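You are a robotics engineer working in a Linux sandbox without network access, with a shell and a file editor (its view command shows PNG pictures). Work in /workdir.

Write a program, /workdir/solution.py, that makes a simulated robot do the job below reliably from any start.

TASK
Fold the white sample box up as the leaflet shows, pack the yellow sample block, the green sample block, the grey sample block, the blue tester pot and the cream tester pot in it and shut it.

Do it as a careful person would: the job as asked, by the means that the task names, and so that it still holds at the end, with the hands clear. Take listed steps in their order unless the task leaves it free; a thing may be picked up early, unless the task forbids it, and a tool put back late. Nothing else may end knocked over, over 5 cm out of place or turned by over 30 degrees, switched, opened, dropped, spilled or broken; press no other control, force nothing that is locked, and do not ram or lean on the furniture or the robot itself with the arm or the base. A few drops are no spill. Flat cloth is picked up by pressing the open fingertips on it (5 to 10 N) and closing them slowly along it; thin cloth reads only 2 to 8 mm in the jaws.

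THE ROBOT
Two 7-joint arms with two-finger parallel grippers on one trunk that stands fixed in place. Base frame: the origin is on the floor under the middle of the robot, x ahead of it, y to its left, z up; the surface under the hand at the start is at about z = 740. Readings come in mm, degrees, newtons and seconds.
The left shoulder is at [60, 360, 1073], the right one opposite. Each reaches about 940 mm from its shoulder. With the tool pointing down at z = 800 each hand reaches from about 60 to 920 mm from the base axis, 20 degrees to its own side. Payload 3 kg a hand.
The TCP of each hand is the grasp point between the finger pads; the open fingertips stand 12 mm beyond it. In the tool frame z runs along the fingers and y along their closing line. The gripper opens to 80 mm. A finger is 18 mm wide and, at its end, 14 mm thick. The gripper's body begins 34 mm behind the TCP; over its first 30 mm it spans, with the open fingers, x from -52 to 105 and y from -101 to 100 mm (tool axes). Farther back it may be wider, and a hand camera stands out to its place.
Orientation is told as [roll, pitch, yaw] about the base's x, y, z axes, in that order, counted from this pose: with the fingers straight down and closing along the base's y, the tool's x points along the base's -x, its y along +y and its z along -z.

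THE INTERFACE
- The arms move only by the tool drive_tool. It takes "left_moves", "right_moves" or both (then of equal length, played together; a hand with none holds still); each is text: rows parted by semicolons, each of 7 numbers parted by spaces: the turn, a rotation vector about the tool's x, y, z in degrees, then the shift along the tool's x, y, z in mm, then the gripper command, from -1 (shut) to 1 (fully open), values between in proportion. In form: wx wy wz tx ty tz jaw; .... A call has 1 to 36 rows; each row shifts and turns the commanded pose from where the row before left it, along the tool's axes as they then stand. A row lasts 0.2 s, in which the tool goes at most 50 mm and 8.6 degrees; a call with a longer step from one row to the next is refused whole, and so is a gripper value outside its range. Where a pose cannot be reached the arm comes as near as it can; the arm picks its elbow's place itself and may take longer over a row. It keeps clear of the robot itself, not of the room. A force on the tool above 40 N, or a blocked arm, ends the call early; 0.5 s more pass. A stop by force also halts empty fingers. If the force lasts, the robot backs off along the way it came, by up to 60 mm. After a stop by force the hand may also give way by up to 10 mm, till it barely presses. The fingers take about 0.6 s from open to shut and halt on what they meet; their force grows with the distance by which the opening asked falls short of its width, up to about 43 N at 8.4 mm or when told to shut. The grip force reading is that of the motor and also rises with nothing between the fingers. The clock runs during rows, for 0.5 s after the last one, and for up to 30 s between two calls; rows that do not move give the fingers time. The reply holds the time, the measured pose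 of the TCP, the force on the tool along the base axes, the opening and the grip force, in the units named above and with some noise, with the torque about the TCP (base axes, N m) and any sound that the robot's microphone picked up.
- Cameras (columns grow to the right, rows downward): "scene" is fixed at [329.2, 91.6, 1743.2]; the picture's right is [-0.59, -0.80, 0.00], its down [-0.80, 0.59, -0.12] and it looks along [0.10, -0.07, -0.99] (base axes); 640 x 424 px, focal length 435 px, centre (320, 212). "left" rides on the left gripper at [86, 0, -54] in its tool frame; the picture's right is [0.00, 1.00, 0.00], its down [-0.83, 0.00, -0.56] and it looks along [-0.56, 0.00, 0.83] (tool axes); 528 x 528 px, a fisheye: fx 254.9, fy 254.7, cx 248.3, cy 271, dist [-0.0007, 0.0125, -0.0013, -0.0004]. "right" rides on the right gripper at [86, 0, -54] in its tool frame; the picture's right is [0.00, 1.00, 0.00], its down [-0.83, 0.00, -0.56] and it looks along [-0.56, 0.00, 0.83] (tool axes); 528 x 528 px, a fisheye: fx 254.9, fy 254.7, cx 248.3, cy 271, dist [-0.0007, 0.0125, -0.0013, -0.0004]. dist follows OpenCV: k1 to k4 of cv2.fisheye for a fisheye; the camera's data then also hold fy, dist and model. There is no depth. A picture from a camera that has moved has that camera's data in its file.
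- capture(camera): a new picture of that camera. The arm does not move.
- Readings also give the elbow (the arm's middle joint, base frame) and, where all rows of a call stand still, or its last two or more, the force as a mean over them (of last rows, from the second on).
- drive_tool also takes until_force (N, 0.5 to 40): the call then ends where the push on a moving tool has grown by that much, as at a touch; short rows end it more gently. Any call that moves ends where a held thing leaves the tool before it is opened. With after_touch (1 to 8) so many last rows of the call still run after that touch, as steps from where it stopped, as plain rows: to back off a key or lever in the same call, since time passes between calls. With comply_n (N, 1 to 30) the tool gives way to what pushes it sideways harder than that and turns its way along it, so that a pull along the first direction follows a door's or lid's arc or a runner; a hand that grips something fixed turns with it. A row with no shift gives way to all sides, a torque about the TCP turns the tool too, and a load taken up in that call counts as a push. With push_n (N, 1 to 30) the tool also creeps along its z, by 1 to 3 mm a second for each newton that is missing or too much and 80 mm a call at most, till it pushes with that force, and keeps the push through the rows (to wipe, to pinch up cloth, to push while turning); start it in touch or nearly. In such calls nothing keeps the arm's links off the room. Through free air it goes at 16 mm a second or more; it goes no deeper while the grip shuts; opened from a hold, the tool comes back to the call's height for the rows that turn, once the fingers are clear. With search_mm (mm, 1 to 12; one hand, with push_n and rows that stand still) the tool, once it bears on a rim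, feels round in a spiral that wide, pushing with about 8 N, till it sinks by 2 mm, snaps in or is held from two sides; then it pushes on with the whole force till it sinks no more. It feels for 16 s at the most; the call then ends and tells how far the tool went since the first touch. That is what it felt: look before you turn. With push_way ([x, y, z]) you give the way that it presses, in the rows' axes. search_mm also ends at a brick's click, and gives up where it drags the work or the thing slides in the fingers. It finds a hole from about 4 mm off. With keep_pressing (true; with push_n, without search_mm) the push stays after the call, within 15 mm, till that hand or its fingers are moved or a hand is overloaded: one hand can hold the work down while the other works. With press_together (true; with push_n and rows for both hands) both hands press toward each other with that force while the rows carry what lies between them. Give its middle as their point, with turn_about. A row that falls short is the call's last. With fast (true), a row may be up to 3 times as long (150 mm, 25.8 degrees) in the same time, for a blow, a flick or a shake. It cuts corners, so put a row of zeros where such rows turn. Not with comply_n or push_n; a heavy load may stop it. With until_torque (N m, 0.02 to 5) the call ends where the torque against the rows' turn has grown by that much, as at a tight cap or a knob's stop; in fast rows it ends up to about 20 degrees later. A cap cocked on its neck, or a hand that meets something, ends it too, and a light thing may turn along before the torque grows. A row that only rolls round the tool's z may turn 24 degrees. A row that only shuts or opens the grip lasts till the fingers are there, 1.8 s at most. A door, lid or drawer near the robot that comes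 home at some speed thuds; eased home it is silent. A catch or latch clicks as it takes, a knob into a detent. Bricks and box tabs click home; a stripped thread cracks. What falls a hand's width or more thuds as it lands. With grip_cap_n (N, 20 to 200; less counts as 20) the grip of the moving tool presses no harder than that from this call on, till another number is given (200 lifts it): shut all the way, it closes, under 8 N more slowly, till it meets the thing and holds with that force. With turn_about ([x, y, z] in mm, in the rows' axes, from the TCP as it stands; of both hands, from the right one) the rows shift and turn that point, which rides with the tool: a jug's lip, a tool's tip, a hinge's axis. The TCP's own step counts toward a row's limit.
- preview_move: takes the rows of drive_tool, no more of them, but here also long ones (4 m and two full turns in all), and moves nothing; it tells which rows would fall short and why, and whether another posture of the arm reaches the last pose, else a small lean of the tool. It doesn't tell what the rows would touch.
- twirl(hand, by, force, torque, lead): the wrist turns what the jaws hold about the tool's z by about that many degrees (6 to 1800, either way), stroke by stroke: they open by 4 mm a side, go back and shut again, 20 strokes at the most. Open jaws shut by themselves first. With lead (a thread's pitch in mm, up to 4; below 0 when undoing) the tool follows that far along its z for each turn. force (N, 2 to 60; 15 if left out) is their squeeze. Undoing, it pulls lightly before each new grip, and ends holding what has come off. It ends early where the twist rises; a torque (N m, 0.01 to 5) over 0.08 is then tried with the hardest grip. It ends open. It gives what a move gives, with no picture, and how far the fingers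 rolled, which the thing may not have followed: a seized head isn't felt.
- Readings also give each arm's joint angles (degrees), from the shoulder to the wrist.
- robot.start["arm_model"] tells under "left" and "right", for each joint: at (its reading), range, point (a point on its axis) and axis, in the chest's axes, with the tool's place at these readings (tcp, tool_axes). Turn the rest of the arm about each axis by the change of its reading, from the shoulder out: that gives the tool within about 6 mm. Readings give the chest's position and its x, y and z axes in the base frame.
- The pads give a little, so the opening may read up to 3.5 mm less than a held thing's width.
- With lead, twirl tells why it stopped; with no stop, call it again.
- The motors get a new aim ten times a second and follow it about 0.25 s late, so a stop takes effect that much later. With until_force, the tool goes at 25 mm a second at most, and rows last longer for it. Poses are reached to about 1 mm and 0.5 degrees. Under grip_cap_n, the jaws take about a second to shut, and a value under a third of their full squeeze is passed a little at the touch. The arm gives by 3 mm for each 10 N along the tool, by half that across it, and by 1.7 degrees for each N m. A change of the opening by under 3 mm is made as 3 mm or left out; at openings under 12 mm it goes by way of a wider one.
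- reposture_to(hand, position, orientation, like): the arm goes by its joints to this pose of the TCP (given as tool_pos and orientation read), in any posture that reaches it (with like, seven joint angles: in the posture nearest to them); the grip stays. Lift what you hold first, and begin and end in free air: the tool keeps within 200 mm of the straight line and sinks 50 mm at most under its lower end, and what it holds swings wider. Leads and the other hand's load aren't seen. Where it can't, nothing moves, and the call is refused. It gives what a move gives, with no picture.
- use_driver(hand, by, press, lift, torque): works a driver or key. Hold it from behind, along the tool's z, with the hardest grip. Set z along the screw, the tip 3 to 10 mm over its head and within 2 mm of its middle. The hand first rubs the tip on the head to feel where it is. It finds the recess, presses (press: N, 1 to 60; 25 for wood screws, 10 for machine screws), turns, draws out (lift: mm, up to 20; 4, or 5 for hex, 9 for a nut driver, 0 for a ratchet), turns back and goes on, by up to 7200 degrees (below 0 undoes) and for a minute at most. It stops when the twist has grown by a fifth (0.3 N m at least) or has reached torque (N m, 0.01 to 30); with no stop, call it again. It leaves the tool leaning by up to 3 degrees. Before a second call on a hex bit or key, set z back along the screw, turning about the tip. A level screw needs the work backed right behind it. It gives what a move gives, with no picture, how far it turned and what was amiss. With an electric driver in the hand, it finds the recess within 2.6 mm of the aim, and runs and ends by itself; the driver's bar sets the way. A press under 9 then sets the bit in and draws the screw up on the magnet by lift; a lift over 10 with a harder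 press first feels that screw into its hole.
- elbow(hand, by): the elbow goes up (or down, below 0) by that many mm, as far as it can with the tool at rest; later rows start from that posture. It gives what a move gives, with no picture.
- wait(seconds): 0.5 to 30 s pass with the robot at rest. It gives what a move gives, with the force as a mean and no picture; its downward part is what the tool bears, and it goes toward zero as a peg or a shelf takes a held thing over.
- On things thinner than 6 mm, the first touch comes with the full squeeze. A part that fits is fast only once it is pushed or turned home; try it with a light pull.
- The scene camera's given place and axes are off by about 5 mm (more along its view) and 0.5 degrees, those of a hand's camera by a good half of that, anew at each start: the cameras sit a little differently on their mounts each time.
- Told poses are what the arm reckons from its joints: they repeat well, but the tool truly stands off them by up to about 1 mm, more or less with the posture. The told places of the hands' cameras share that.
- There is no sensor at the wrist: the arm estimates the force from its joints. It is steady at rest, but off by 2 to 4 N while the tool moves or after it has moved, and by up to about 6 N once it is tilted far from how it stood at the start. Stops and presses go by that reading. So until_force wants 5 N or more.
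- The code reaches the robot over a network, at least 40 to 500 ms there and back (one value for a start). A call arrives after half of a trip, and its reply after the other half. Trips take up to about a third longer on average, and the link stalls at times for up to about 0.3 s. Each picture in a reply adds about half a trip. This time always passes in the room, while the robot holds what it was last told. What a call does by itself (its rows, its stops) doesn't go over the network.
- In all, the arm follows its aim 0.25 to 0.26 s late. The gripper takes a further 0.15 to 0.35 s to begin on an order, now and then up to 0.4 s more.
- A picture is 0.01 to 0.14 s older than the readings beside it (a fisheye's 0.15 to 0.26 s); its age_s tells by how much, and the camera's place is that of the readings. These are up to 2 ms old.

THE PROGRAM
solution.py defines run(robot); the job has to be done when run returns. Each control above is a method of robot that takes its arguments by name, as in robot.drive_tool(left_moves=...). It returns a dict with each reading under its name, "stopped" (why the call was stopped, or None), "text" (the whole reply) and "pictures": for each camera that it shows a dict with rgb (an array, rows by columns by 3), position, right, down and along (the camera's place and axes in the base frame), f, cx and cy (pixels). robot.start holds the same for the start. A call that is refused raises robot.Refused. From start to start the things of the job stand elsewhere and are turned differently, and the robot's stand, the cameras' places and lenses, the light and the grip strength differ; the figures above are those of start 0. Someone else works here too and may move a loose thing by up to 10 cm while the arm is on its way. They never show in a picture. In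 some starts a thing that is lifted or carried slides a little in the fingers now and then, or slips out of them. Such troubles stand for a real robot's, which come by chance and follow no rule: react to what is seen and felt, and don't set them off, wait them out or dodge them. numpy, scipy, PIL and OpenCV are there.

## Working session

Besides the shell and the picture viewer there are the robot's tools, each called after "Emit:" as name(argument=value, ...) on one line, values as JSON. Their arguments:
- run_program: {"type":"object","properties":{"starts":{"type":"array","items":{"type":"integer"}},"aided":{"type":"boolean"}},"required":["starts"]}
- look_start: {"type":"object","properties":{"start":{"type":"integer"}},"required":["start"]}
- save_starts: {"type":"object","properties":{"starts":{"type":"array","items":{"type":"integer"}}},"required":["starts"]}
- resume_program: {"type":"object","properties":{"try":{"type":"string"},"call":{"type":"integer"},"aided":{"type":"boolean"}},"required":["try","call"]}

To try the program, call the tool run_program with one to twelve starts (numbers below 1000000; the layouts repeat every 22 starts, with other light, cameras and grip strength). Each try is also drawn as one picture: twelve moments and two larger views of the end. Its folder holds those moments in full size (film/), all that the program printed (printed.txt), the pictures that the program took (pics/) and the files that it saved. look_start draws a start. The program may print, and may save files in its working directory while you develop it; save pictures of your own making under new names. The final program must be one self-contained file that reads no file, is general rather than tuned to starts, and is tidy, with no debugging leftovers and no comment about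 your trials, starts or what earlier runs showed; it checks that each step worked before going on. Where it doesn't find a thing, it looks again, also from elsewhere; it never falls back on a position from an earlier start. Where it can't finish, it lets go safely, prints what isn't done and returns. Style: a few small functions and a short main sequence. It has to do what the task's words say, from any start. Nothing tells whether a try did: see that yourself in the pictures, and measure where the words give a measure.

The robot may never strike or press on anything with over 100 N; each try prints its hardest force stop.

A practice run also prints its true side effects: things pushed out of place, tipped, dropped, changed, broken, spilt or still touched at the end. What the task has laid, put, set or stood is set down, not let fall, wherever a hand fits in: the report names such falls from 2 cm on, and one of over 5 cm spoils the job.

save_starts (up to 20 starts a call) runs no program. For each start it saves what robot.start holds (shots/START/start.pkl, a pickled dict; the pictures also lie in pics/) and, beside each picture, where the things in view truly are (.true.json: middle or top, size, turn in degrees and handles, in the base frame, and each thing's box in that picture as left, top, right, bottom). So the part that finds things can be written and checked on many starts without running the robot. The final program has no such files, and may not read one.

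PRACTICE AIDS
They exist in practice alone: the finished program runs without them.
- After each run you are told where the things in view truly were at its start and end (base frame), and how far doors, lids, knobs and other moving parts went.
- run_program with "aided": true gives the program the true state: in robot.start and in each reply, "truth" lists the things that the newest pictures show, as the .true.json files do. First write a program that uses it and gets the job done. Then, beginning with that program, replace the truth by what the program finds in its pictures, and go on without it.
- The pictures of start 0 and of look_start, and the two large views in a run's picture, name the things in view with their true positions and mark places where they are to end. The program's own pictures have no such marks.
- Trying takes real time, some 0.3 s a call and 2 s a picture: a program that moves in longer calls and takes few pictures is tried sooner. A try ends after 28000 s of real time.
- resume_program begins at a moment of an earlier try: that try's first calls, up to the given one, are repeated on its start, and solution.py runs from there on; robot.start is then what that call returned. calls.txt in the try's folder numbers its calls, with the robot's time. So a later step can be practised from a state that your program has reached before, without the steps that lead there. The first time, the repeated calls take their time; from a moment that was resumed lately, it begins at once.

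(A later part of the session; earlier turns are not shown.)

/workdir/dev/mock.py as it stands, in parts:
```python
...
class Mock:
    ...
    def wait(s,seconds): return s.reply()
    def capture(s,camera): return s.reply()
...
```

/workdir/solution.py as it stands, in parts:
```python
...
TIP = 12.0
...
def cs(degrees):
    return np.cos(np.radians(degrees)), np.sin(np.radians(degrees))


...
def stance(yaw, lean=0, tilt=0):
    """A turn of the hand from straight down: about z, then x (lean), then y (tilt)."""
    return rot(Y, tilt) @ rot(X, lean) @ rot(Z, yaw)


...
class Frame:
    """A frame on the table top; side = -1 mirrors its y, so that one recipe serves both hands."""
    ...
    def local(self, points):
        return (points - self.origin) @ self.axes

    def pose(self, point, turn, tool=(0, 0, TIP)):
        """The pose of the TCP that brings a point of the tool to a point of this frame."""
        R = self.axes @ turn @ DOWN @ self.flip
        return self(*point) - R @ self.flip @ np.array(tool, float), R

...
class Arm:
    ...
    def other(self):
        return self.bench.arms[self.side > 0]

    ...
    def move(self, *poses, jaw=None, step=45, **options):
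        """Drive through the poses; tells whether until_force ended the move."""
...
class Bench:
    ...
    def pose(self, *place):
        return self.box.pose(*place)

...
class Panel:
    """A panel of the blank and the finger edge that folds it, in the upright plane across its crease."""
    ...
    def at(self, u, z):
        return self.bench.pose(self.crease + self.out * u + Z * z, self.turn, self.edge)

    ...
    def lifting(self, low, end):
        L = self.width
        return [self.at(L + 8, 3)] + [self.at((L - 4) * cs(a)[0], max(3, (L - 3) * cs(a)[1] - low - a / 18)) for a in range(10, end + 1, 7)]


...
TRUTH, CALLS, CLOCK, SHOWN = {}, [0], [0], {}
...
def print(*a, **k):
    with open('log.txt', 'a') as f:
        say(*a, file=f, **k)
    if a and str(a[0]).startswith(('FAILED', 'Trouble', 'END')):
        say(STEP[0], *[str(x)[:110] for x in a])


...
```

```bash
cd /workdir; cat > dev/t_lift.py <<'E'

def chain(tag, arm):
    arm.bench.robot.wait(seconds=.5)
    arm.bench.robot.capture(camera=arm.name); arm.bench.robot.capture(camera=arm.other.name)
    a = [TRUTH['white sample box ' + n]['now'] for n in ('front wall', 'wall top', 'inner wall')]
    c = np.cumsum(a); L = np.array([47.3, 6.6, 47.1])
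    tip = arm.bench.box.local(arm.pose[0] + arm.pose[1][:, 2] * TIP)
    print(tag, 'finger u,z %.0f %.0f' % (-81.5 - tip[1] - 14, tip[2]), 'tip %.0f %.0f' % (L @ cs(c)[0], 1.5 + L @ cs(c)[1]), np.round(a).astype(int), 'w', arm.width)

def test(bench):
    bench.box = Frame(*BOX, bench.box.side)
    arm, turn = bench.front, stance(180)
    arm.jaw = 0
    wall = Panel(bench, (50, -81.5), (0, -1), 101, turn)
    arm.move(wall.at(109, .5)); chain('w0', arm)
    for w in WAY(wall):
        arm.move(w, step=6); chain('w', arm)
E
./mk 79:10 7 7; cat dev/t_lift.py >> solution.py; cat >> solution.py <<'E'
BOX = 442.6, 30.8, 1.4
WAY = lambda wall: [wall.at(97, 1), *wall.lifting(10, 87)[2:]]
E
```

```text
resume 079_start10 call 381
```

Emit:
resume_program(try="079_start10", call=414, aided=true)

```text
start 10: the program ran to its end; ended at 851 s after 52 calls; force stops 0; side effects: sample box inner is still touched; sample box left back ear is still touched; picture: runs/080_start10/film.png
truly, at the start (base frame, mm): white sample box middle [376.0, -17.0, 741.0], turned -155.0 degrees; yellow sample block middle [672.0, 229.0, 749.0], turned 124.0 degrees; white sample box inside top [377.0, -18.0, 743.0], turned -155.0 degrees; green sample block middle [604.0, 63.0, 749.0], turned -100.0 degrees; grey sample block middle [632.0, -96.0, 749.0], turned 26.0 degrees; blue tester pot middle [638.0, -170.0, 749.0], turned -174.0 degrees; cream tester pot middle [632.0, -273.0, 749.0], turned -63.0 degrees; white sample box lid flap middle [502.0, -290.0, 741.0], turned to 0.0 degrees (shut 90.0, open 0.0); white sample box lid middle [462.0, -203.0, 741.0], turned to 0.0 degrees (shut 90.0, open 0.0); white sample box left lid wing middle [549.0,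 -166.0, 741.0], turned to 0.0 degrees (shut 90.0, open 0.0); white sample box right lid wing middle [377.0, -246.0, 741.0], turned to 0.0 degrees (shut 90.0, open 0.0); white sample box back wall middle [420.0, -112.0, 741.0], turned to -0.0 degrees (shut 90.0, open 0.0); white sample box left back ear middle [515.0, -68.0, 741.0], turned to 0.0 degrees (shut 90.0, open 0.0); white sample box right back ear middle [324.0, -156.0, 741.0], turned to 0.0 degrees (shut 90.0, open 0.0); sprayer pump barrel middle [804.0, 393.0, 815.0], turned -60.0 degrees; white sample box left front ear middle [427.0, 125.0, 741.0], turned to -0.0 degrees (shut 90.0, open 0.0)
truly, at the end (base frame, mm): white sample box middle [450.0, 27.0, 741.0], turned -180.0 degrees; yellow sample block middle [672.0, 229.0, 749.0], turned 124.0 degrees; white sample box inside top [450.0, 25.0, 743.0], turned -180.0 degrees; green sample block middle [664.0, 67.0, 749.0], turned -2.0 degrees; grey sample block middle [632.0, -96.0, 749.0], turned 26.0 degrees; blue tester pot middle [638.0, -170.0, 749.0], turned -174.0 degrees; cream tester pot middle [632.0, -273.0, 749.0], turned -63.0 degrees; white sample box inner wall middle [450.0, 127.0, 806.0], turned to 11.0 degrees (shut 90.0, open 0.0); white sample box back wall middle [451.0, -78.0, 742.0], turned to 0.2 degrees (shut 90.0, open 0.0); white sample box left back ear middle [505.0, -47.0, 764.0], turned to 98.8 degrees (shut 90.0, open 0.0); white sample box wall top middle [450.0, 137.0, 782.0], turned to 53.5 degrees (shut 90.0, open 0.0); white sample box left front ear middle [501.0, 106.0, 764.0], turned to 88.6 degrees (shut 90.0, open 0.0); white sample box front wall middle [450.0, 124.0, 760.0], turned to 51.1 degrees (shut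 90.0, open 0.0); white sample box right back ear middle [346.0, -78.0, 742.0], turned to 0.3 degrees (shut 90.0, open 0.0); white sample box left side middle [531.0, 27.0, 765.0], turned to 92.1 degrees (shut 90.0, open 0.0); white sample box right side middle [345.0, 27.0, 742.0], turned to 0.0 degrees (shut 90.0, open 0.0)
truly, parts that move: white sample box lid flap turns from 90 (shut) to 0 (open) degrees: 0 at the start, 0 to 0 on the way, 0 at the end; white sample box lid turns from 90 (shut) to 0 (open) degrees: 0 at the start, -0.3 to 0.5 on the way, -0.3 at the end; white sample box left lid wing turns from 90 (shut) to 0 (open) degrees: 0 at the start, 0 to 0.1 on the way, 0.1 at the end; white sample box right lid wing turns from 90 (shut) to 0 (open) degrees: 0 at the start, 0 to 0.1 on the way, 0.1 at the end; white sample box back wall turns from 90 (shut) to 0 (open) degrees: -0 at the start, -0.4 to 0.5 on the way, 0.2 at the end; white sample box left back ear turns from 90 (shut) to 0 (open) degrees: 0 at the start, -25 to 144.8 on the way, 98.8 at the end; white sample box right back ear turns from 90 (shut) to 0 (open) degrees: 0 at the start, 0 to 0.3 on the way, 0.3 at the end; white sample box left front ear turns from 90 (shut) to 0 (open) degrees: -0 at the start, -25 to 146 on the way, 88.6 at the end
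```

```bash
cd /workdir; cat runs/080_start10/log.txt
```

```text
w0 finger u,z 108 1 tip 101 7 [ 0  7 -1] w 0.0
w finger u,z 97 1 tip 101 7 [ 0  7 -1] w 0.0
w finger u,z 94 17 tip 98 22 [ 3 14  4] w 0.0
w finger u,z 89 28 tip 93 33 [ 5 19  7] w 0.0
w finger u,z 84 38 tip 88 43 [ 9 22 10] w 0.0
w finger u,z 77 48 tip 81 53 [14 25 11] w 0.0
w finger u,z 69 57 tip 74 61 [18 29 13] w 0.0
w finger u,z 61 64 tip 65 69 [22 34 13] w 0.0
w finger u,z 51 71 tip 55 75 [27 38 12] w 0.0
w finger u,z 40 76 tip 44 80 [32 43 12] w 0.0
w finger u,z 29 80 tip 33 84 [38 47 12] w 0.0
w finger u,z 18 83 tip 21 86 [44 50 12] w 0.0
w finger u,z 5 84 tip 8 87 [51 54 11] w 0.0
```

```bash
cd /workdir; W=260 ./pq 79 20 2 2 | grep -v took | tail -12;  grep -B2 "its limit" runs/079_start20/replies.txt | head -7| cut -c1-170; ./pq 79 4 14 14; grep -B3 -A3 "take:68[23]" runs/079_start4/replies.txt | awk '$1>590 && $1<625' | cut -c1-110 | head; ./pq 79 6 15 15
```

```text
 131 box [733.7 -33.8 4.1] 120:0.77 (-0.3 0.2 0.1) lbe=-11 ls=87
 153 box [733.5 -34.3 4. ] 120:0.78 (-0.5 -0.3 0.0)
 175 box [733.7 -34.3 4.1] 120:0.77 (-0.3 -0.3 0.1)
 197 box [733.4 -34. 4.1] 120:0.77 (-0.6 -0.0 0.1)
 216 box [622.9 -24. 4. ] 120:0.82 (-0.1 0.0 -0.0)
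 scoop 0.2 -1.9 5.4 -0.5
 !! 244 ['stands:1003', 'grip:327'] stopped in row 1 (right hand): the force on the tool passed its limit [] [-6, 62, 40, 84, -34, 40, -46] [-29, 67, 59, 108, -72, 51, -28]
Trouble: the left arm was held up
 259 box [624.9 -19.6 4.2] 120:0.50 (-0.1 0.4 0.2)
 !! 275 ['stands:1003', 'grip:327'] stopped in row 1 (right hand): the force on the tool passed its limit [] [-7, 63, 42, 84, -36, 41, -45] [-28, 68, 60, 107, -72, 52, -28]
Trouble: the left arm was held up
 290 box [626.6 -18.3 3.9] 120:0.49 (-0.4 0.7 -0.1) ls=85 rs=84
242 stands:1001 F(-30.0 -48.5 3.7) w50.7 f[-4 -3 25] B(85.9 28.6 63.9) w43.7 f[-1 1 0] 
243 stands:1002 F(-30.0 -48.5 3.7) w50.7 f[-5 -3 25] B(85.1 29.4 33.2) w43.7 f[-1 0 -1] 
244 stands:1003 F(-29.7 -48.2 4.0) w50.2 f[-2 -1 2] B(85.1 28.9 33.3) w2.6 f[-2 -1 0] stopped in row 1 (right hand): the force on the tool passed its limit at 40 N (the r
--
273 stands:1001 F(-31.4 -49.8 3.5) w50.4 f[-7 -8 25] B(85.5 27.2 65.0) w43.4 f[-1 0 0] 
274 stands:1002 F(-31.4 -49.8 3.5) w50.4 f[-7 -8 25] B(85.1 26.9 34.4) w43.4 f[-1 0 -1] 
275 stands:1003 F(-30.7 -49.5 3.9) w50.4 f[-1 -1 2] B(84.1 27.0 34.6) w2.6 f[-2 -1 -2] stopped in row 1 (right hand): the force on the tool passed its limit at 40 N (the 
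== 14 pack a sample t=1235 cpu=149
 565 box [428.6 -123.2 -0.9] 120:0.88 (2.6 -3.2 0.1)
Trouble: the cream was not grasped
 583 box [428.6 -119.8 -1. ] 120:0.89 (2.6 0.2 -0.0)
 took cream right 40.5 cream(-0.4 -0.7 -13.2)
 605 box [428.8 -120.5 -0.8] 120:0.89 (2.8 -0.5 0.2)
591 take:684 F(110.7 -149.2 7.4) w55.5 f[0 0 3] 
592 take:686 F(110.7 -149.2 7.6) w40.5 f[0 0 3] 
593 put:695 F(-0.0 5.2 55.6) w40.5 f[1 -2 0] 
611 approach:427 F(116.4 -69.4 102.3) w79.5 f[1 -3 2] 
612 settle:298 F(116.3 -70.1 102.9) w79.5 f[-1 -2 0] 
614 settle:298 F(116.3 -70.1 102.9) w79.5 f[-1 -2 0] 
616 take:683 F(116.4 -69.6 32.1) w55.5 f[0 -3 0] 
617 take:684 F(116.9 -69.7 8.4) w55.5 f[-1 -1 2] 
618 take:686 F(116.8 -69.7 8.3) w40.5 f[-1 -1 2] 
619 put:695 F(-0.8 -42.0 56.1) w40.5 f[2 -2 1] 
== 15 pack a sample t=1573 cpu=217
 720 box [523.4 121.4 8.2] 120:0.66 (0.4 -0.6 0.2)
 items 3 grey(-0.0 6.5 3.0)
 took cream right 40.3 cream(-2.4 0.1 -81.9)
 742 box [523.4 121.6 8.2] 120:0.68 (0.4 -0.4 0.2)
 items 3 grey(-0.0 6.7 5.3)
Trouble: no pot can be carried to the box
 746 box [523.4 121.5 8.2] 120:0.68 (0.4 -0.5 0.2)
 took cream left 40.3 cream(0.8 0.5 -90.0)
 769 box [523.1 122.6 8.1] 120:0.69 (0.1 0.6 0.1)
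```

```bash
cd /workdir && wc src/*.py && cat src/e_fold.py
```

```text
   93   450  3120 src/a_base.py
  123   918  6659 src/b_eye.py
  229  1497 11712 src/c_arm.py
  482  3355 25559 src/d_bench.py
  310  1755 13054 src/e_fold.py
 1237  7975 60104 total
# ---------------------------------------------------------------- folding

class Panel:
    """A panel of the blank and the finger edge that folds it, in the upright plane across its crease."""

    def __init__(self, bench, crease, out, width, turn, wedge=0, edge=None):
        self.bench, self.width = bench, width
        self.crease, self.out = np.array([*crease, 0.0]), np.array([*out, 0.0])
        self.turn = rot(np.cross(Z, self.out), wedge) @ turn
        self.edge = np.array(edge or (low_corner(turn), -14 * np.sign(turn[:, 1] @ self.out), TIP))

    def at(self, u, z):
        return self.bench.pose(self.crease + self.out * u + Z * z, self.turn, self.edge)

    def behind(self, angle, radius):
        c, s = cs(angle)
        return self.at(radius * c + 1.5 * s, 1.5 + radius * s - 1.5 * c)

    def read(self, arm):
        (p, R), box = arm.pose, self.bench.box
        d = box.local(p + R @ box.flip @ self.edge) - self.crease
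        return d @ self.out, d[2]

    def sweep(self, peak):
        """The outermost poses of a fold."""
        return [self.at(self.width + 8, 3), self.behind(peak, self.width - 9), self.at(15, self.width + 15)]

    def lifting(self, low, end):
        L = self.width
        return [self.at(L + 8, 3)] + [self.at((L - 4) * cs(a)[0], max(3, (L - 3) * cs(a)[1] - low - a / 18)) for a in range(10, end + 1, 7)]


def scoop(arm, panel, give, more):
    """Press on a flat panel's cut edge and lift it by friction, so that a finger can get under it."""
    L, give = panel.width, give + .4 * arm.bench.attempt
    arm.move(panel.at(L + 7, 60), panel.at(L + 7, 5), jaw=0)
    arm.move(panel.at(L + 7, -2), step=2)
    floor, aim = panel.read(arm)[1] - 1, L + 1.5 - give
    for _ in range(4):
        arm.move(panel.at(aim, floor), step=3)
        edge = panel.read(arm)[0]
        load = edge - aim
        if edge < L - 9:
            return arm.move(panel.at(L + 8, 3), step=10)
        if -.3 < load - give < 1:
            break
        aim -= 1.1 * (give - load)

    def arc(angle):
        c, s = cs(angle)
        press = load + more * np.interp(angle, (0, 10, 22, 40), (0, 1, 1, -1))
        return panel.at(edge - L + (L - press) * c, floor + (L - press + press * c) * s)

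    c, s = cs(45)
    arm.move(*map(arc, np.r_[np.arange(0, 20, 85 / L), np.arange(20, 47, 170 / L)]))
    note('scoop', floor + 1, edge - L, load, np.hypot(*np.subtract(panel.read(arm), (edge - L, 0))) - L)
    arm.move(panel.at((L + 6) * c, (L + 6) * s), panel.at(L + 8, (L + 6) * s), step=10)


def overbend(arm, panel, peak, dwell):
    """Push a lifted panel past upright and hold it there, since the card springs back."""
    L = panel.width
    way = panel.lifting(6, 80) + [panel.behind(a, L - 9) for a in [*range(90, peak, 8), peak]]
    arm.move(way[0])
    arm.move(*way[1:], step=8)
    arm.settle(dwell)
    arm.move(*[panel.behind(a, L - 9) for a in range(peak, 70, -20)], panel.at(15, L + 15), step=15)


def stands(arm, panel):
    """Feel with a pinch whether a panel stands upright."""
    over, astride = (arm.bench.pose(panel.crease + 3 * panel.out + (panel.width + z) * Z, panel.turn) for z in (18, -12))
    arm.move(over)
    arm.grip(44)
    arm.move(astride, step=10)
    arm.grip(0, grip_cap_n=20)
    found = arm.has_card()
    arm.grip(26)
    arm.move(over)
    arm.grip(0)
    return found


def fold_up(hold, lying, lifted, preload, peak, dwell):
    """Fold a flat panel upright with the free hand."""
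    arm = hold.arm.other
    hold.follow()
    arm.approach(0, *hold.way())
    if not (arm.bench.attempt and stands(arm, lifted)):
        scoop(arm, lying, *preload)
        hold.follow()
        overbend(arm, lifted, peak, dwell)
        if not stands(arm, lifted):
            raise Trouble('the card did not fold')


def half(shape, s):
    return shape[shape[:, 0] * s > 0]


def fold_side(bench, s):
    """Either hand may hold while the other folds, whichever leaves room."""
    def recipe(holder, k):
        lying, lifted = (Panel(bench, (81.5 * s, -28 * k), (s, 0), 47, stance(90 * k, 15 * k), wedge) for wedge in (-3, 0))
        hold = Hold(holder, (-31 * s, 59 * k, 3), stance(-90 * k, -5 * k), lambda: [lying.at(54, 0), *lifted.sweep(153)])
        return min(hold.room(), 30) - 5 * (k < 0), hold, lying, lifted

    def best():
        return max(recipe(bench.back, 1), recipe(bench.front, -1), key=lambda found: found[0])

    shape = np.vstack([LID, FRONT, SIDES if s < 0 else half(SIDES, s)])
    prepare(bench, shape, 200 - 45 * s, -25, lambda: best()[0], [(150 * s, -28), (150 * s, 28)])
    _, hold, lying, lifted = best()
    hold.press(57 - 7 * s)
    fold_up(hold, lying, lifted, (5.5, 2.5), 153, 28)


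def fold_ear(bench, sx, sy):
    """Pinch an ear and turn it about its crease."""
    arm, holder = (bench.front, bench.back)[::-sy]

    def pose(angle, yaw, up=41):
        swing = rot(Y, 8 * sx) @ rot(Z, sx * sy * angle)
        return bench.pose([81.5 * sx, 78.3 * sy, 1.5] + swing @ [0, 38 * sy - 2, up], swing @ stance(yaw), (0, 0, 0))

    def way(yaw):
        return [pose(angle, yaw) for angle in (0, 49, 98, 146, 85)]

    def best_yaw():
        return max((90, -90), key=lambda yaw: arm.plan(*way(yaw))[1])

    hold = Hold(holder, (0, 30 - 180 * sy, 3), stance(90 * sy, 10 * sy), lambda: way(best_yaw()))
    prepare(bench, np.vstack([LID, FRONT]), 185, -5, hold.room)
    hold.press(80)
    hold.follow()
    yaw = best_yaw()
    arm.approach(50, *way(yaw))
    arm.move(pose(0, yaw), step=20)
    arm.pinch()
    arm.move(*[pose(angle, yaw) for angle in np.linspace(0, 146, 20)[1:]])
    arm.settle(10)
    if not arm.has_card():
        raise Trouble('the ear slipped out of the fingers')
    arm.move(*[pose(angle, yaw) for angle in np.linspace(146, 85, 9)[1:]])
    arm.grip(25)
    arm.move(pose(85, yaw, 75))


def fold_front(bench):
    """With the sides drawn upright by their back ears, roll the front wall over and press its tabs home."""
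    arm, turn = bench.front, stance(180)

    def finger(angle, back):
        (c, s), (c2, s2) = cs(angle), cs(2 * angle)
        return bench.pose((50, -81.5 + 6.6 * s + 33 * s2 - 1.5 * c2 - back, 48.8 + 6.6 * c + 33 * c2 + 1.5 * s2), turn)

    lying, wall = Panel(bench, (50, -112.5), (0, -1), 70, stance(180, 0, 6), -2), Panel(bench, (50, -81.5), (0, -1), 101, turn)
    hold = Hold(bench.back, (0, 90, 48), stance(-90, -3), lambda: [lying.at(77, 0), finger(35, 14), finger(72, 15)])
    prepare(bench, np.vstack([LID, FRONT]), 185, -5, hold.room, [(50, -205)])
    hold.press(78)
    bench.back.press(26, 67)
    arm.approach(0, *hold.way())
    scoop(arm, lying, 5, 2)
    arm.move(wall.at(109, .5))
    arm.move(wall.at(97, 1), *wall.lifting(10, 87)[2:], step=6)
    arm.move(*[finger(angle, 14) for angle in range(0, 40, 5)], step=8)
    for jaw in (16, 32, 50):
        arm.move(*[finger(35, 14 + jaw / 2)] * 3, jaw=jaw)
    for angle, jaw in ((42, 50), (48, 52), (54, 51), (60, 41), (66, 35), (72, 30)):
        arm.move(*[finger(angle, jaw / 2)] * 3, jaw=jaw)
    arm.move(bench.pose((50, -68.4, 12.5), turn), step=4)
    bench.back.rise(72)
    for _ in range(4):
        arm.move(*[bench.pose((50, -78.2, 14.5), turn)] * 4, jaw=0, grip_cap_n=200)
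        if arm.width < 6:
            raise Trouble('the front wall is not between the fingers')
        arm.grip(14)
        arm.touch(bench.pose((50, -78.2, 1), turn), 12)
        arm.move(*[arm.aim] * 8, push_n=22)
        arm.aim = arm.pose
        if bench.clicks:
            return arm.grip(40)
    raise Trouble('the tabs did not click home')


def raise_back(bench):
    """Fold the back crease by tipping the tray over while the lid is held flat."""
    arm = bench.front

    def finger(angle, press):
        return bench.pose([0, 81.5, 1.5] + rot(X, -angle) @ [0, press - 164.5, 12], stance(90, 10), (-9, 0, TIP))

    hold = Hold(bench.back, (0, 254, 2), stance(-90, -20), lambda: [finger(0, -15), finger(45, 2), finger(92, 2), finger(56, -25)])
    prepare(bench, LID, 190, -170, hold.room, [(0, -100)])
    hold.press(80, 22)
    arm.approach(0, *hold.way())
    arm.move(above(finger(0, -15), 20), finger(0, -8))
    arm.move(finger(0, 4), step=3)
    bench.tipped = True
    arm.move(*[finger(angle, 4 if angle < 30 else 2) for angle in np.linspace(0, 92, 36)[1:]])
    arm.settle(28)
    arm.move(*[finger(angle, 1) for angle in range(92, 55, -3)], finger(56, -25))
    bench.check_gone(TRAY, LID)


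def fold_flap(bench):
    """Bend the flap only a little: its spring against the front wall is what keeps the lid shut."""
    lying = Panel(bench, (0, 281.3), (0, 1), 39, stance(0, 0, 8), -3)
    lifted = Panel(bench, (0, 281.3), (0, 1), 39, stance(-90, -8), edge=(-9, 0, TIP))
    hold = Hold(bench.front, (0, 147, 2), stance(90), lambda: [lying.at(46, 0), *lifted.sweep(96)])
    prepare(bench, LID, 190, -170, hold.room, [(0, 343)])
    hold.press(80, 28)
    hold.follow()
    bench.back.approach(0, *hold.way())
    scoop(bench.back, lying, 4.5, 1.5)
    hold.follow()
    overbend(bench.back, lifted, 96, .5)
    bench.check_gone(FLAP, WINGS)


def fold_wing(bench, s):
    lying, lifted = (Panel(bench, (77 * s, 255), (s, 0), 38, stance(-90, -15), wedge) for wedge in (-3, 0))
    hold = Hold(bench.front, (-10 * s, 147, 2), stance(90), lambda: [lying.at(45, 0), *lifted.sweep(160)])
    prepare(bench, WINGS if s < 0 else half(WINGS, s), 195 - 40 * s, -170, hold.room, [(137 * s, 244)])
    hold.press(70, 28)
    fold_up(hold, lying, lifted, (5, 1.5), 160, 15)


def set_upright(bench):
    box = prepare(bench, BENT_FLAP, 195, -170, lambda: bench.front.room_for(righting(bench, 40)))
    if not bench.upright:
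        carry_tray(bench, box, 40)
        bench.find_box(TRAY)
    if not bench.upright:
        raise Trouble('the box still lies on its lid')


def shut(bench):
    """Swing the lid over, steer its flap in behind the front wall and press it level."""
    front, back = bench.front, bench.back

    def lid(angle):
        c, s = cs(angle)
        hinge, radius, up = (1.5, 195 + angle / 12, 22) if angle <= 70 else (1.5, 179, 0)
        if angle > 90:
            hinge, radius = 48.3, np.interp(angle, (94, 118), (132, 92))
        return bench.pose((0, 81.5 + radius * c + 1.5 * s, hinge + radius * s - 1.5 * c), stance(-90, -20), (-9, 0, TIP - up))

    def flap(angle, radius=38, back=0):
        (c, s), (c2, s2) = cs(22), cs(angle)
        return bench.pose((0, 81.5 - 153 * c - radius * c2 - back, 48.3 + 153 * s - radius * s2), stance(90, 24), (-9, 0, TIP - 8))

    hold = Hold(front, (0, -80, 51), stance(90, 28), lambda: [*map(lid, range(26, 160, 26))])
    prepare(bench, TRAY, 190, -120, hold.room)
    hold.press(70, 10)
    back.go(bench.pose((0, 340, 190), stance(-90, -20)), *map(lid, range(26, 183, 26)))
    back.move(lid(26), jaw=0)
    back.move(*map(lid, range(30, 132, 4)), step=15)
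    front.rise(68)
    front.move(flap(0, 90), jaw=60)
    back.move(*map(lid, [*range(134, 159, 4), 159]), step=15)
    front.move(flap(26, 70), flap(26, 45), step=15)
    front.move(flap(26, 39), *map(flap, range(29, 88, 3)), step=3)
    for angle, way in ((161, 1), (163, 3), (165, 5), (167, 6.5), (169, 8)):
        back.move(lid(angle), step=1.5)
        front.move(flap(86, 38, way), step=3)
    front.move(flap(86, 38, 20), step=3)
    front.move(flap(0, 130))
    back.move(*map(lid, range(170, 183)))
    back.settle(20)
    back.move(above(back.aim, 25), step=2)
    bench.survey()
    inside = bench.box.origin + grid((-63, 63, 7), (-63, 63, 7), (0, 0, 1))
    if any(fit_item(bench.views, name, inside, 3) for name in ('yellow sample block', 'blue tester pot')):
        raise Trouble('the lid did not stay shut')


# ---------------------------------------------------------------- the job

def steps():
    """The job as (what is done, function, arguments), in the leaflet's order."""
    return [('find the blank', get_ready),
            *[('fold a side up', fold_side, s) for s in (-1, 1)],
            *[('fold an ear in', fold_ear, sx, sy) for sy in (-1, 1) for sx in (1, -1)],
            ('fold the front wall', fold_front),
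            ('fold the back wall up', raise_back),
            ('fold the flap in', fold_flap),
            *[('fold a wing in', fold_wing, s) for s in (-1, 1)],
            ('set the box on its base', set_upright),
            *[('pack a sample', pack, count) for count in range(len(COLOURS))],
            ('shut the lid', shut)]


def insist(bench, step, *arguments):
    """Do a step, and begin it again from a new look when it goes wrong."""
    for bench.attempt in range(5):
        try:
            step(bench, *arguments)
            return True
        except (Trouble, bench.robot.Refused) as trouble:
            print('Trouble:', trouble)
    return False


def run(robot):
    bench, todo = Bench(robot), steps()
    while todo and insist(bench, *todo[0][1:]):
        todo.pop(0)
    insist(bench, Bench.rest)
    print('Not done: ' + ', '.join(step[0] for step in todo) if todo else 'The box is folded, packed and shut.')
```

```bash
cd /workdir && cat src/c_arm.py
```

```text
# ---------------------------------------------------------------- the arms

CLEAR, FAIR = 210, 18
SHOULDER = np.array([60, -360, 1073.0])
LIMITS = np.array([[-164, -99, -164, 6, -164, -33, -199], [164, 99, 164, 174, 164, 179, 109]])
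LINKS = [(0, (0, -55, 0), (0, 55, 0), 60), (1, (0, 0, -310), (0, 0, -200), 58), (1, (0, 45, -190), (0, 95, 0), 46),
         (2, (0, 0, 0), (-88, 0, 0), 50), (2, (-88, 0, -35), (-88, 0, 75), 46), (3, (0, 0, 110), (40, 0, 280), 58)]
RADII = np.repeat([link[3] for link in LINKS], 5)
HAND = np.vstack([grid((-22, 22, 44), (-102, 102, 34), (-100, -34, 66)), grid((-52, 105, 157), (-20, 20, 40), (-84, -36, 48)),
                  grid((-9, 9, 18), (-54, 54, 108), (TIP, TIP, 1)), grid((0, 0, 1), (-90, 90, 180), (-170, -130, 40))])


def postures(p, R):
    """Joint angles with which the right arm reaches a pose, found by sweeping its last joint and thinned out evenly."""
    q7, branch = grid((-209, 119, .4), (-1, 1, 2)).T
    R6 = R @ rot(Z, -q7)
    d = p - R6 @ [-88, 0, 207] - SHOULDER
    upper, lower = np.hypot(82.5, 316), np.hypot(82.5, 384)
    dx, _, dz = np.einsum('ni,nij->jn', d, R6)
    with np.errstate(invalid='ignore'):
        bend = np.arccos(((d * d).sum(1) - upper ** 2 - lower ** 2) / (2 * upper * lower))
        q4 = np.degrees(bend + np.arctan(82.5 / 316) + np.arctan(82.5 / 384))
        c, s = cs(q4)
        a, b = 82.5 * c - 316 * s - 82.5, 82.5 * s + 316 * c + 384
        q6 = wrap(-np.degrees(np.arctan2(dx, dz) + branch * np.arccos(b / np.hypot(dx, dz))) - 90) + 90
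    q4, q6, q7, a, b, d, R6 = (v[np.isfinite(q6)] for v in (q4, q6, q7, a, b, d, R6))
    if not len(q6):
        return np.zeros((0, 7))
    R5 = R6 @ rot(Y, -q6)
    x, y, _ = np.einsum('ni,nij->jn', (d - b[:, None] * R5[:, :, 2]) / a[:, None], R5)
    q5 = np.degrees(np.arctan2(-y, x))
    shoulder = Rotation.from_matrix(R5 @ rot(Z, -q5) @ rot(Y, -q4)).as_euler('ZYZ', degrees=True)
    q = np.column_stack([shoulder, q4, q5, q6, q7])
    q = q[np.unique(np.cumsum(np.abs(np.diff(q, axis=0, prepend=0)).max(1)) // 4, return_index=True)[1]]
    return np.vstack([q, np.hstack([wrap(q[:, :3] * [1, -1, 1] + [180, 0, 180]), q[:, 3:]])])


def balls(q):
    """For rows of joint angles, the centres of balls that cover the right arm, and points of its hand."""
    R3 = Rotation.from_euler('ZYZ', q[:, :3], degrees=True).as_matrix()
    R4 = R3 @ rot(Y, q[:, 3])
    R5 = R4 @ rot(Z, q[:, 4])
    elbow = SHOULDER + R3 @ [82.5, 0, 316]
    wrist = elbow + R4 @ [-82.5, 0, 384]
    R6 = R5 @ rot(Y, q[:, 5])
    frames = (elbow, R4), (wrist, R5), (wrist, R6), (SHOULDER, R3)
    centres = [frames[k][0] + frames[k][1] @ v for k, a, b, _ in LINKS for v in np.linspace(a, b, 5)]
    return np.stack(centres, 1), (wrist + R6 @ [-88, 0, 207])[:, None] + HAND @ (R6 @ rot(Z, q[:, 6])).swapaxes(1, 2)


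def gaps(points, others):
    return cdist(points.reshape(-1, 3), others[0]).reshape(*points.shape[:2], -1)


def from_above(way):
    """A way with the descent to it from a height that is clear of the box, and the rise back to that height."""
    entry, leaving = (backed(pose, TABLE + CLEAR - pose[0][2]) for pose in (way[0], way[-1]))
    return [entry, *way, leaving]


class Arm:
    def __init__(self, bench, name):
        self.bench, self.robot, self.name = bench, bench.robot, name
        self.side = 1 if name == 'left' else -1
        self.mirror = np.diag([1.0, -self.side, 1.0])
        self.mount = np.zeros(6)
        self.take(self.robot.start)
        self.aim, self.jaw = self.pose, self.width

    @property
    def other(self):
        return self.bench.arms[self.side > 0]

    def take(self, reply):
        keys = 'tool_pos', 'orientation', 'gripper_width', 'joint angles'
        position, turn, self.width, self.joints = (np.array(reply[f'{self.name}_{key}'], float) for key in keys)
        self.pose = position, Rotation.from_euler('xyz', turn, degrees=True).as_matrix() @ DOWN
        self.bench.clicks += reply['text'].count('click')
        return reply

    def settle(self, seconds=.5):
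        self.take(self.robot.wait(seconds=seconds))

    def look(self):
        self.settle()
        return View(self.robot.capture(camera=self.name)['pictures'][self.name], self.mount)

    def row(self, start, end):
        turn = Rotation.from_matrix(start[1].T @ end[1]).as_rotvec(degrees=True)
        return ' '.join('%.3f' % v for v in (*turn, *(end[0] - start[0]) @ start[1], min(1, self.jaw / 40 - 1)))

    def move(self, *poses, jaw=None, step=45, **options):
        """Drive through the poses; tells whether until_force ended the move."""
        self.jaw = self.jaw if jaw is None else jaw
        while poses:
            fine = subdivided([self.aim, *poses], step + 1e-6, 8.4)
            rows = ';'.join(map(self.row, [self.aim, *fine], fine[:36]))
            reply = self.take(self.robot.drive_tool(**{self.name + '_moves': rows}, **options))
            self.aim, poses = fine[:36][-1], fine[36:]
            if reply['stopped'] or 'out of reach' in reply['text']:
                self.aim = self.pose
                if 'left the tool' in reply['text']:
                    poses = fine[int(re.search(r'in row (\d+)', reply['text'])[1]) - 1:]
                elif reply['stopped'] and 'until_force' in options and 'its limit' not in reply['text']:
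                    return True
                else:
                    raise Trouble(f'the {self.name} arm was held up')
        return False

    def grip(self, jaw, **options):
        self.move(*[self.aim] * 3, jaw=jaw, **options)

    def has_card(self):
        return 1.5 < self.width < 6

    def pinch(self):
        self.grip(0, grip_cap_n=20)
        if not self.has_card():
            raise Trouble('the card is not between the fingers')

    def touch(self, pose, force=6):
        return self.move(pose, step=2, until_force=force)

    def press(self, force, jaw=None):
        self.move(*[self.aim] * 5, jaw=jaw, push_n=force, keep_pressing=True)

    def rise(self, height):
        """Draw the fingers back to a height over the table; after a jolt, go on slowly."""
        self.settle()
        self.aim = self.pose
        goal = backed(self.aim, max(0, TABLE + height - self.aim[0][2]))
        try:
            self.move(goal, step=25)
        except Trouble:
            self.move(goal, step=4)
        self.aim = self.pose

    def room(self, q, beside, floor=0):
        """For rows of joint angles, the room (mm) to the surroundings, the other arm, the joints' ends and a floor."""
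        links, hand = (points @ self.mirror for points in balls(q))
        others, other_hand = (points @ self.other.mirror for points in balls(beside[None]))
        resting = other_hand[..., 2].min() > TABLE + 300
        return np.min([(np.minimum(self.bench.off_fixtures(links), (gaps(links, others) - RADII).min(2) - 5) - RADII).min(1),
                       3 * (gaps(hand, others) - RADII).min((1, 2)), 3 * (gaps(links, other_hand).min(2) - RADII).min(1),
                       3 * np.minimum(q - LIMITS[0], LIMITS[1] - q).min(1), 3 * (q[:, 3] - 30), 3 * (125 - np.abs(q[:, 4])),
                       8 + np.abs(q[:, 5]), hand[..., 2].min(1) - floor, gaps(hand, other_hand).min((1, 2)) - (45 if resting else -99)], axis=0)

    def plan(self, *poses, travel=False, beside=None, then=()):
        """The best joint angles at the first pose for driving on through the others, and the room that they leave.

        The other arm stands as it does, or with the joint angles beside; then is a way that it is to go afterwards.
        """
        beside, poses = self.other.joints if beside is None else beside, [poses[0], *subdivided(poses, 60, 25)]
        options = [postures(self.mirror @ p, self.mirror @ R @ self.mirror) for p, R in poses]
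        if not all(map(len, options)):
            return None, -np.inf
        start = q = lowest = options[0]
        room = np.full(len(q), np.inf)
        for later, (p, _) in zip(options, poses):
            q, before = later[cdist(q, later).argmin(1)], q
            lowest = q if p[2] < TABLE + 70 else lowest
            room = np.min([room, self.room(q, beside), 120 - (np.abs(q - before) * [2, 2, 2, 2, 2, 1, 1]).max(1)], axis=0)
            if room.max() < -50:
                return None, -np.inf
            start, q, lowest, room = (rows[room > min(-5, room.max() - 15)] for rows in (start, q, lowest, room))
        floor = min(self.pose[0][2], poses[0][0][2]) - 65
        for share in (.2, .4, .6, .8) if travel else ():
            slack = max(10, 15 - self.room(self.joints[None], beside)[0] * share)
            room = np.minimum(room, self.room(start + share * (self.joints - start), beside, floor) + slack)
        elbow = balls(start)[0][:, 2]
        if not self.bench.leaflet or min(self.side, self.bench.leaflet.yaw) > 0:
            awkward = 3 * np.abs(start[:, 0]) + 30 * np.maximum(0, -start[:, 1])
        else:
            awkward = .3 * np.abs(start[:, 0]) + np.hypot(elbow[:, 1] + 500, np.minimum(0, elbow[:, 2] - 1250))

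        def cost(k):
            return awkward[k] + 20 * np.maximum(0, 30 - room[k])

        best, *rest = np.argsort(cost(slice(None)))[:120:6]
        for k in [best, *rest] if then else ():
            if cost(k) <= cost(best):
                room[k] = min(room[k], self.other.plan(*from_above(then), travel=True, beside=lowest[k])[1])
                best = min(best, k, key=cost)
        return start[best], min(room[best], *(self.bench.off_fixtures(p + HAND @ R.T).min() for p, R in poses))

    def room_for(self, way, then=()):
        """The room that the arm has to come down and go a way, while the other arm goes the way then."""
        alone = min(arm.plan(*from_above(poses), travel=True)[1] for arm, poses in ((self, way), (self.other, then)) if poses)
        return self.plan(*from_above(way), travel=True, then=then)[1] if then and alone > 0 else alone

    def go(self, pose, *later, least=0, then=()):
        """Travel by the joints to a pose in free air, in a posture that suits the later poses."""
        for out in (0, 30, 60, 90):
            entry = pose[0] + out * X
            joints, room = self.plan((entry, pose[1]), pose, *later, travel=True, then=then)
            if room < least - 2 * self.bench.attempt:
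                raise Trouble(f'the {self.name} arm has no room')
            if joints[3] < 160:
                break
        turn = Rotation.from_matrix(pose[1] @ DOWN).as_euler('xyz', degrees=True)
        self.take(self.robot.reposture_to(hand=self.name, position=entry.tolist(), orientation=turn.tolist(), like=joints.tolist()))
        self.aim = self.pose
        if np.linalg.norm(self.pose[0] - entry) > 10:
            raise Trouble(f'the {self.name} arm was held up')
        if out:
            self.move(pose)

    def approach(self, jaw, *way, then=()):
        """Get ready over the first pose of a way."""
        self.go(*from_above(way), then=then)
        self.move(backed(way[0], 95), jaw=jaw)

    def let_go(self):
        """Set down whatever is still in the fingers and lift the hand off the work."""
        if self.jaw == 0 and self.width > 30:
            self.touch(above(self.aim, TABLE + TIP + 4 - self.aim[0][2]), 8)
        if self.jaw == 0 and self.width > 1.5:
            self.grip(self.width + 10)
        if self.pose[0][2] < TABLE + 100:
            self.rise(130)

    def rest(self):
        pose = self.bench.home + (300 * Y * self.side if self.bench.leaflet else 40 * X + 240 * Y * self.side), DOWN
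        if np.linalg.norm(self.pose[0] - pose[0]) > 10:
            self.let_go()
            self.rise(CLEAR if self.bench.leaflet else 390)
            self.go(pose, least=-40)
```

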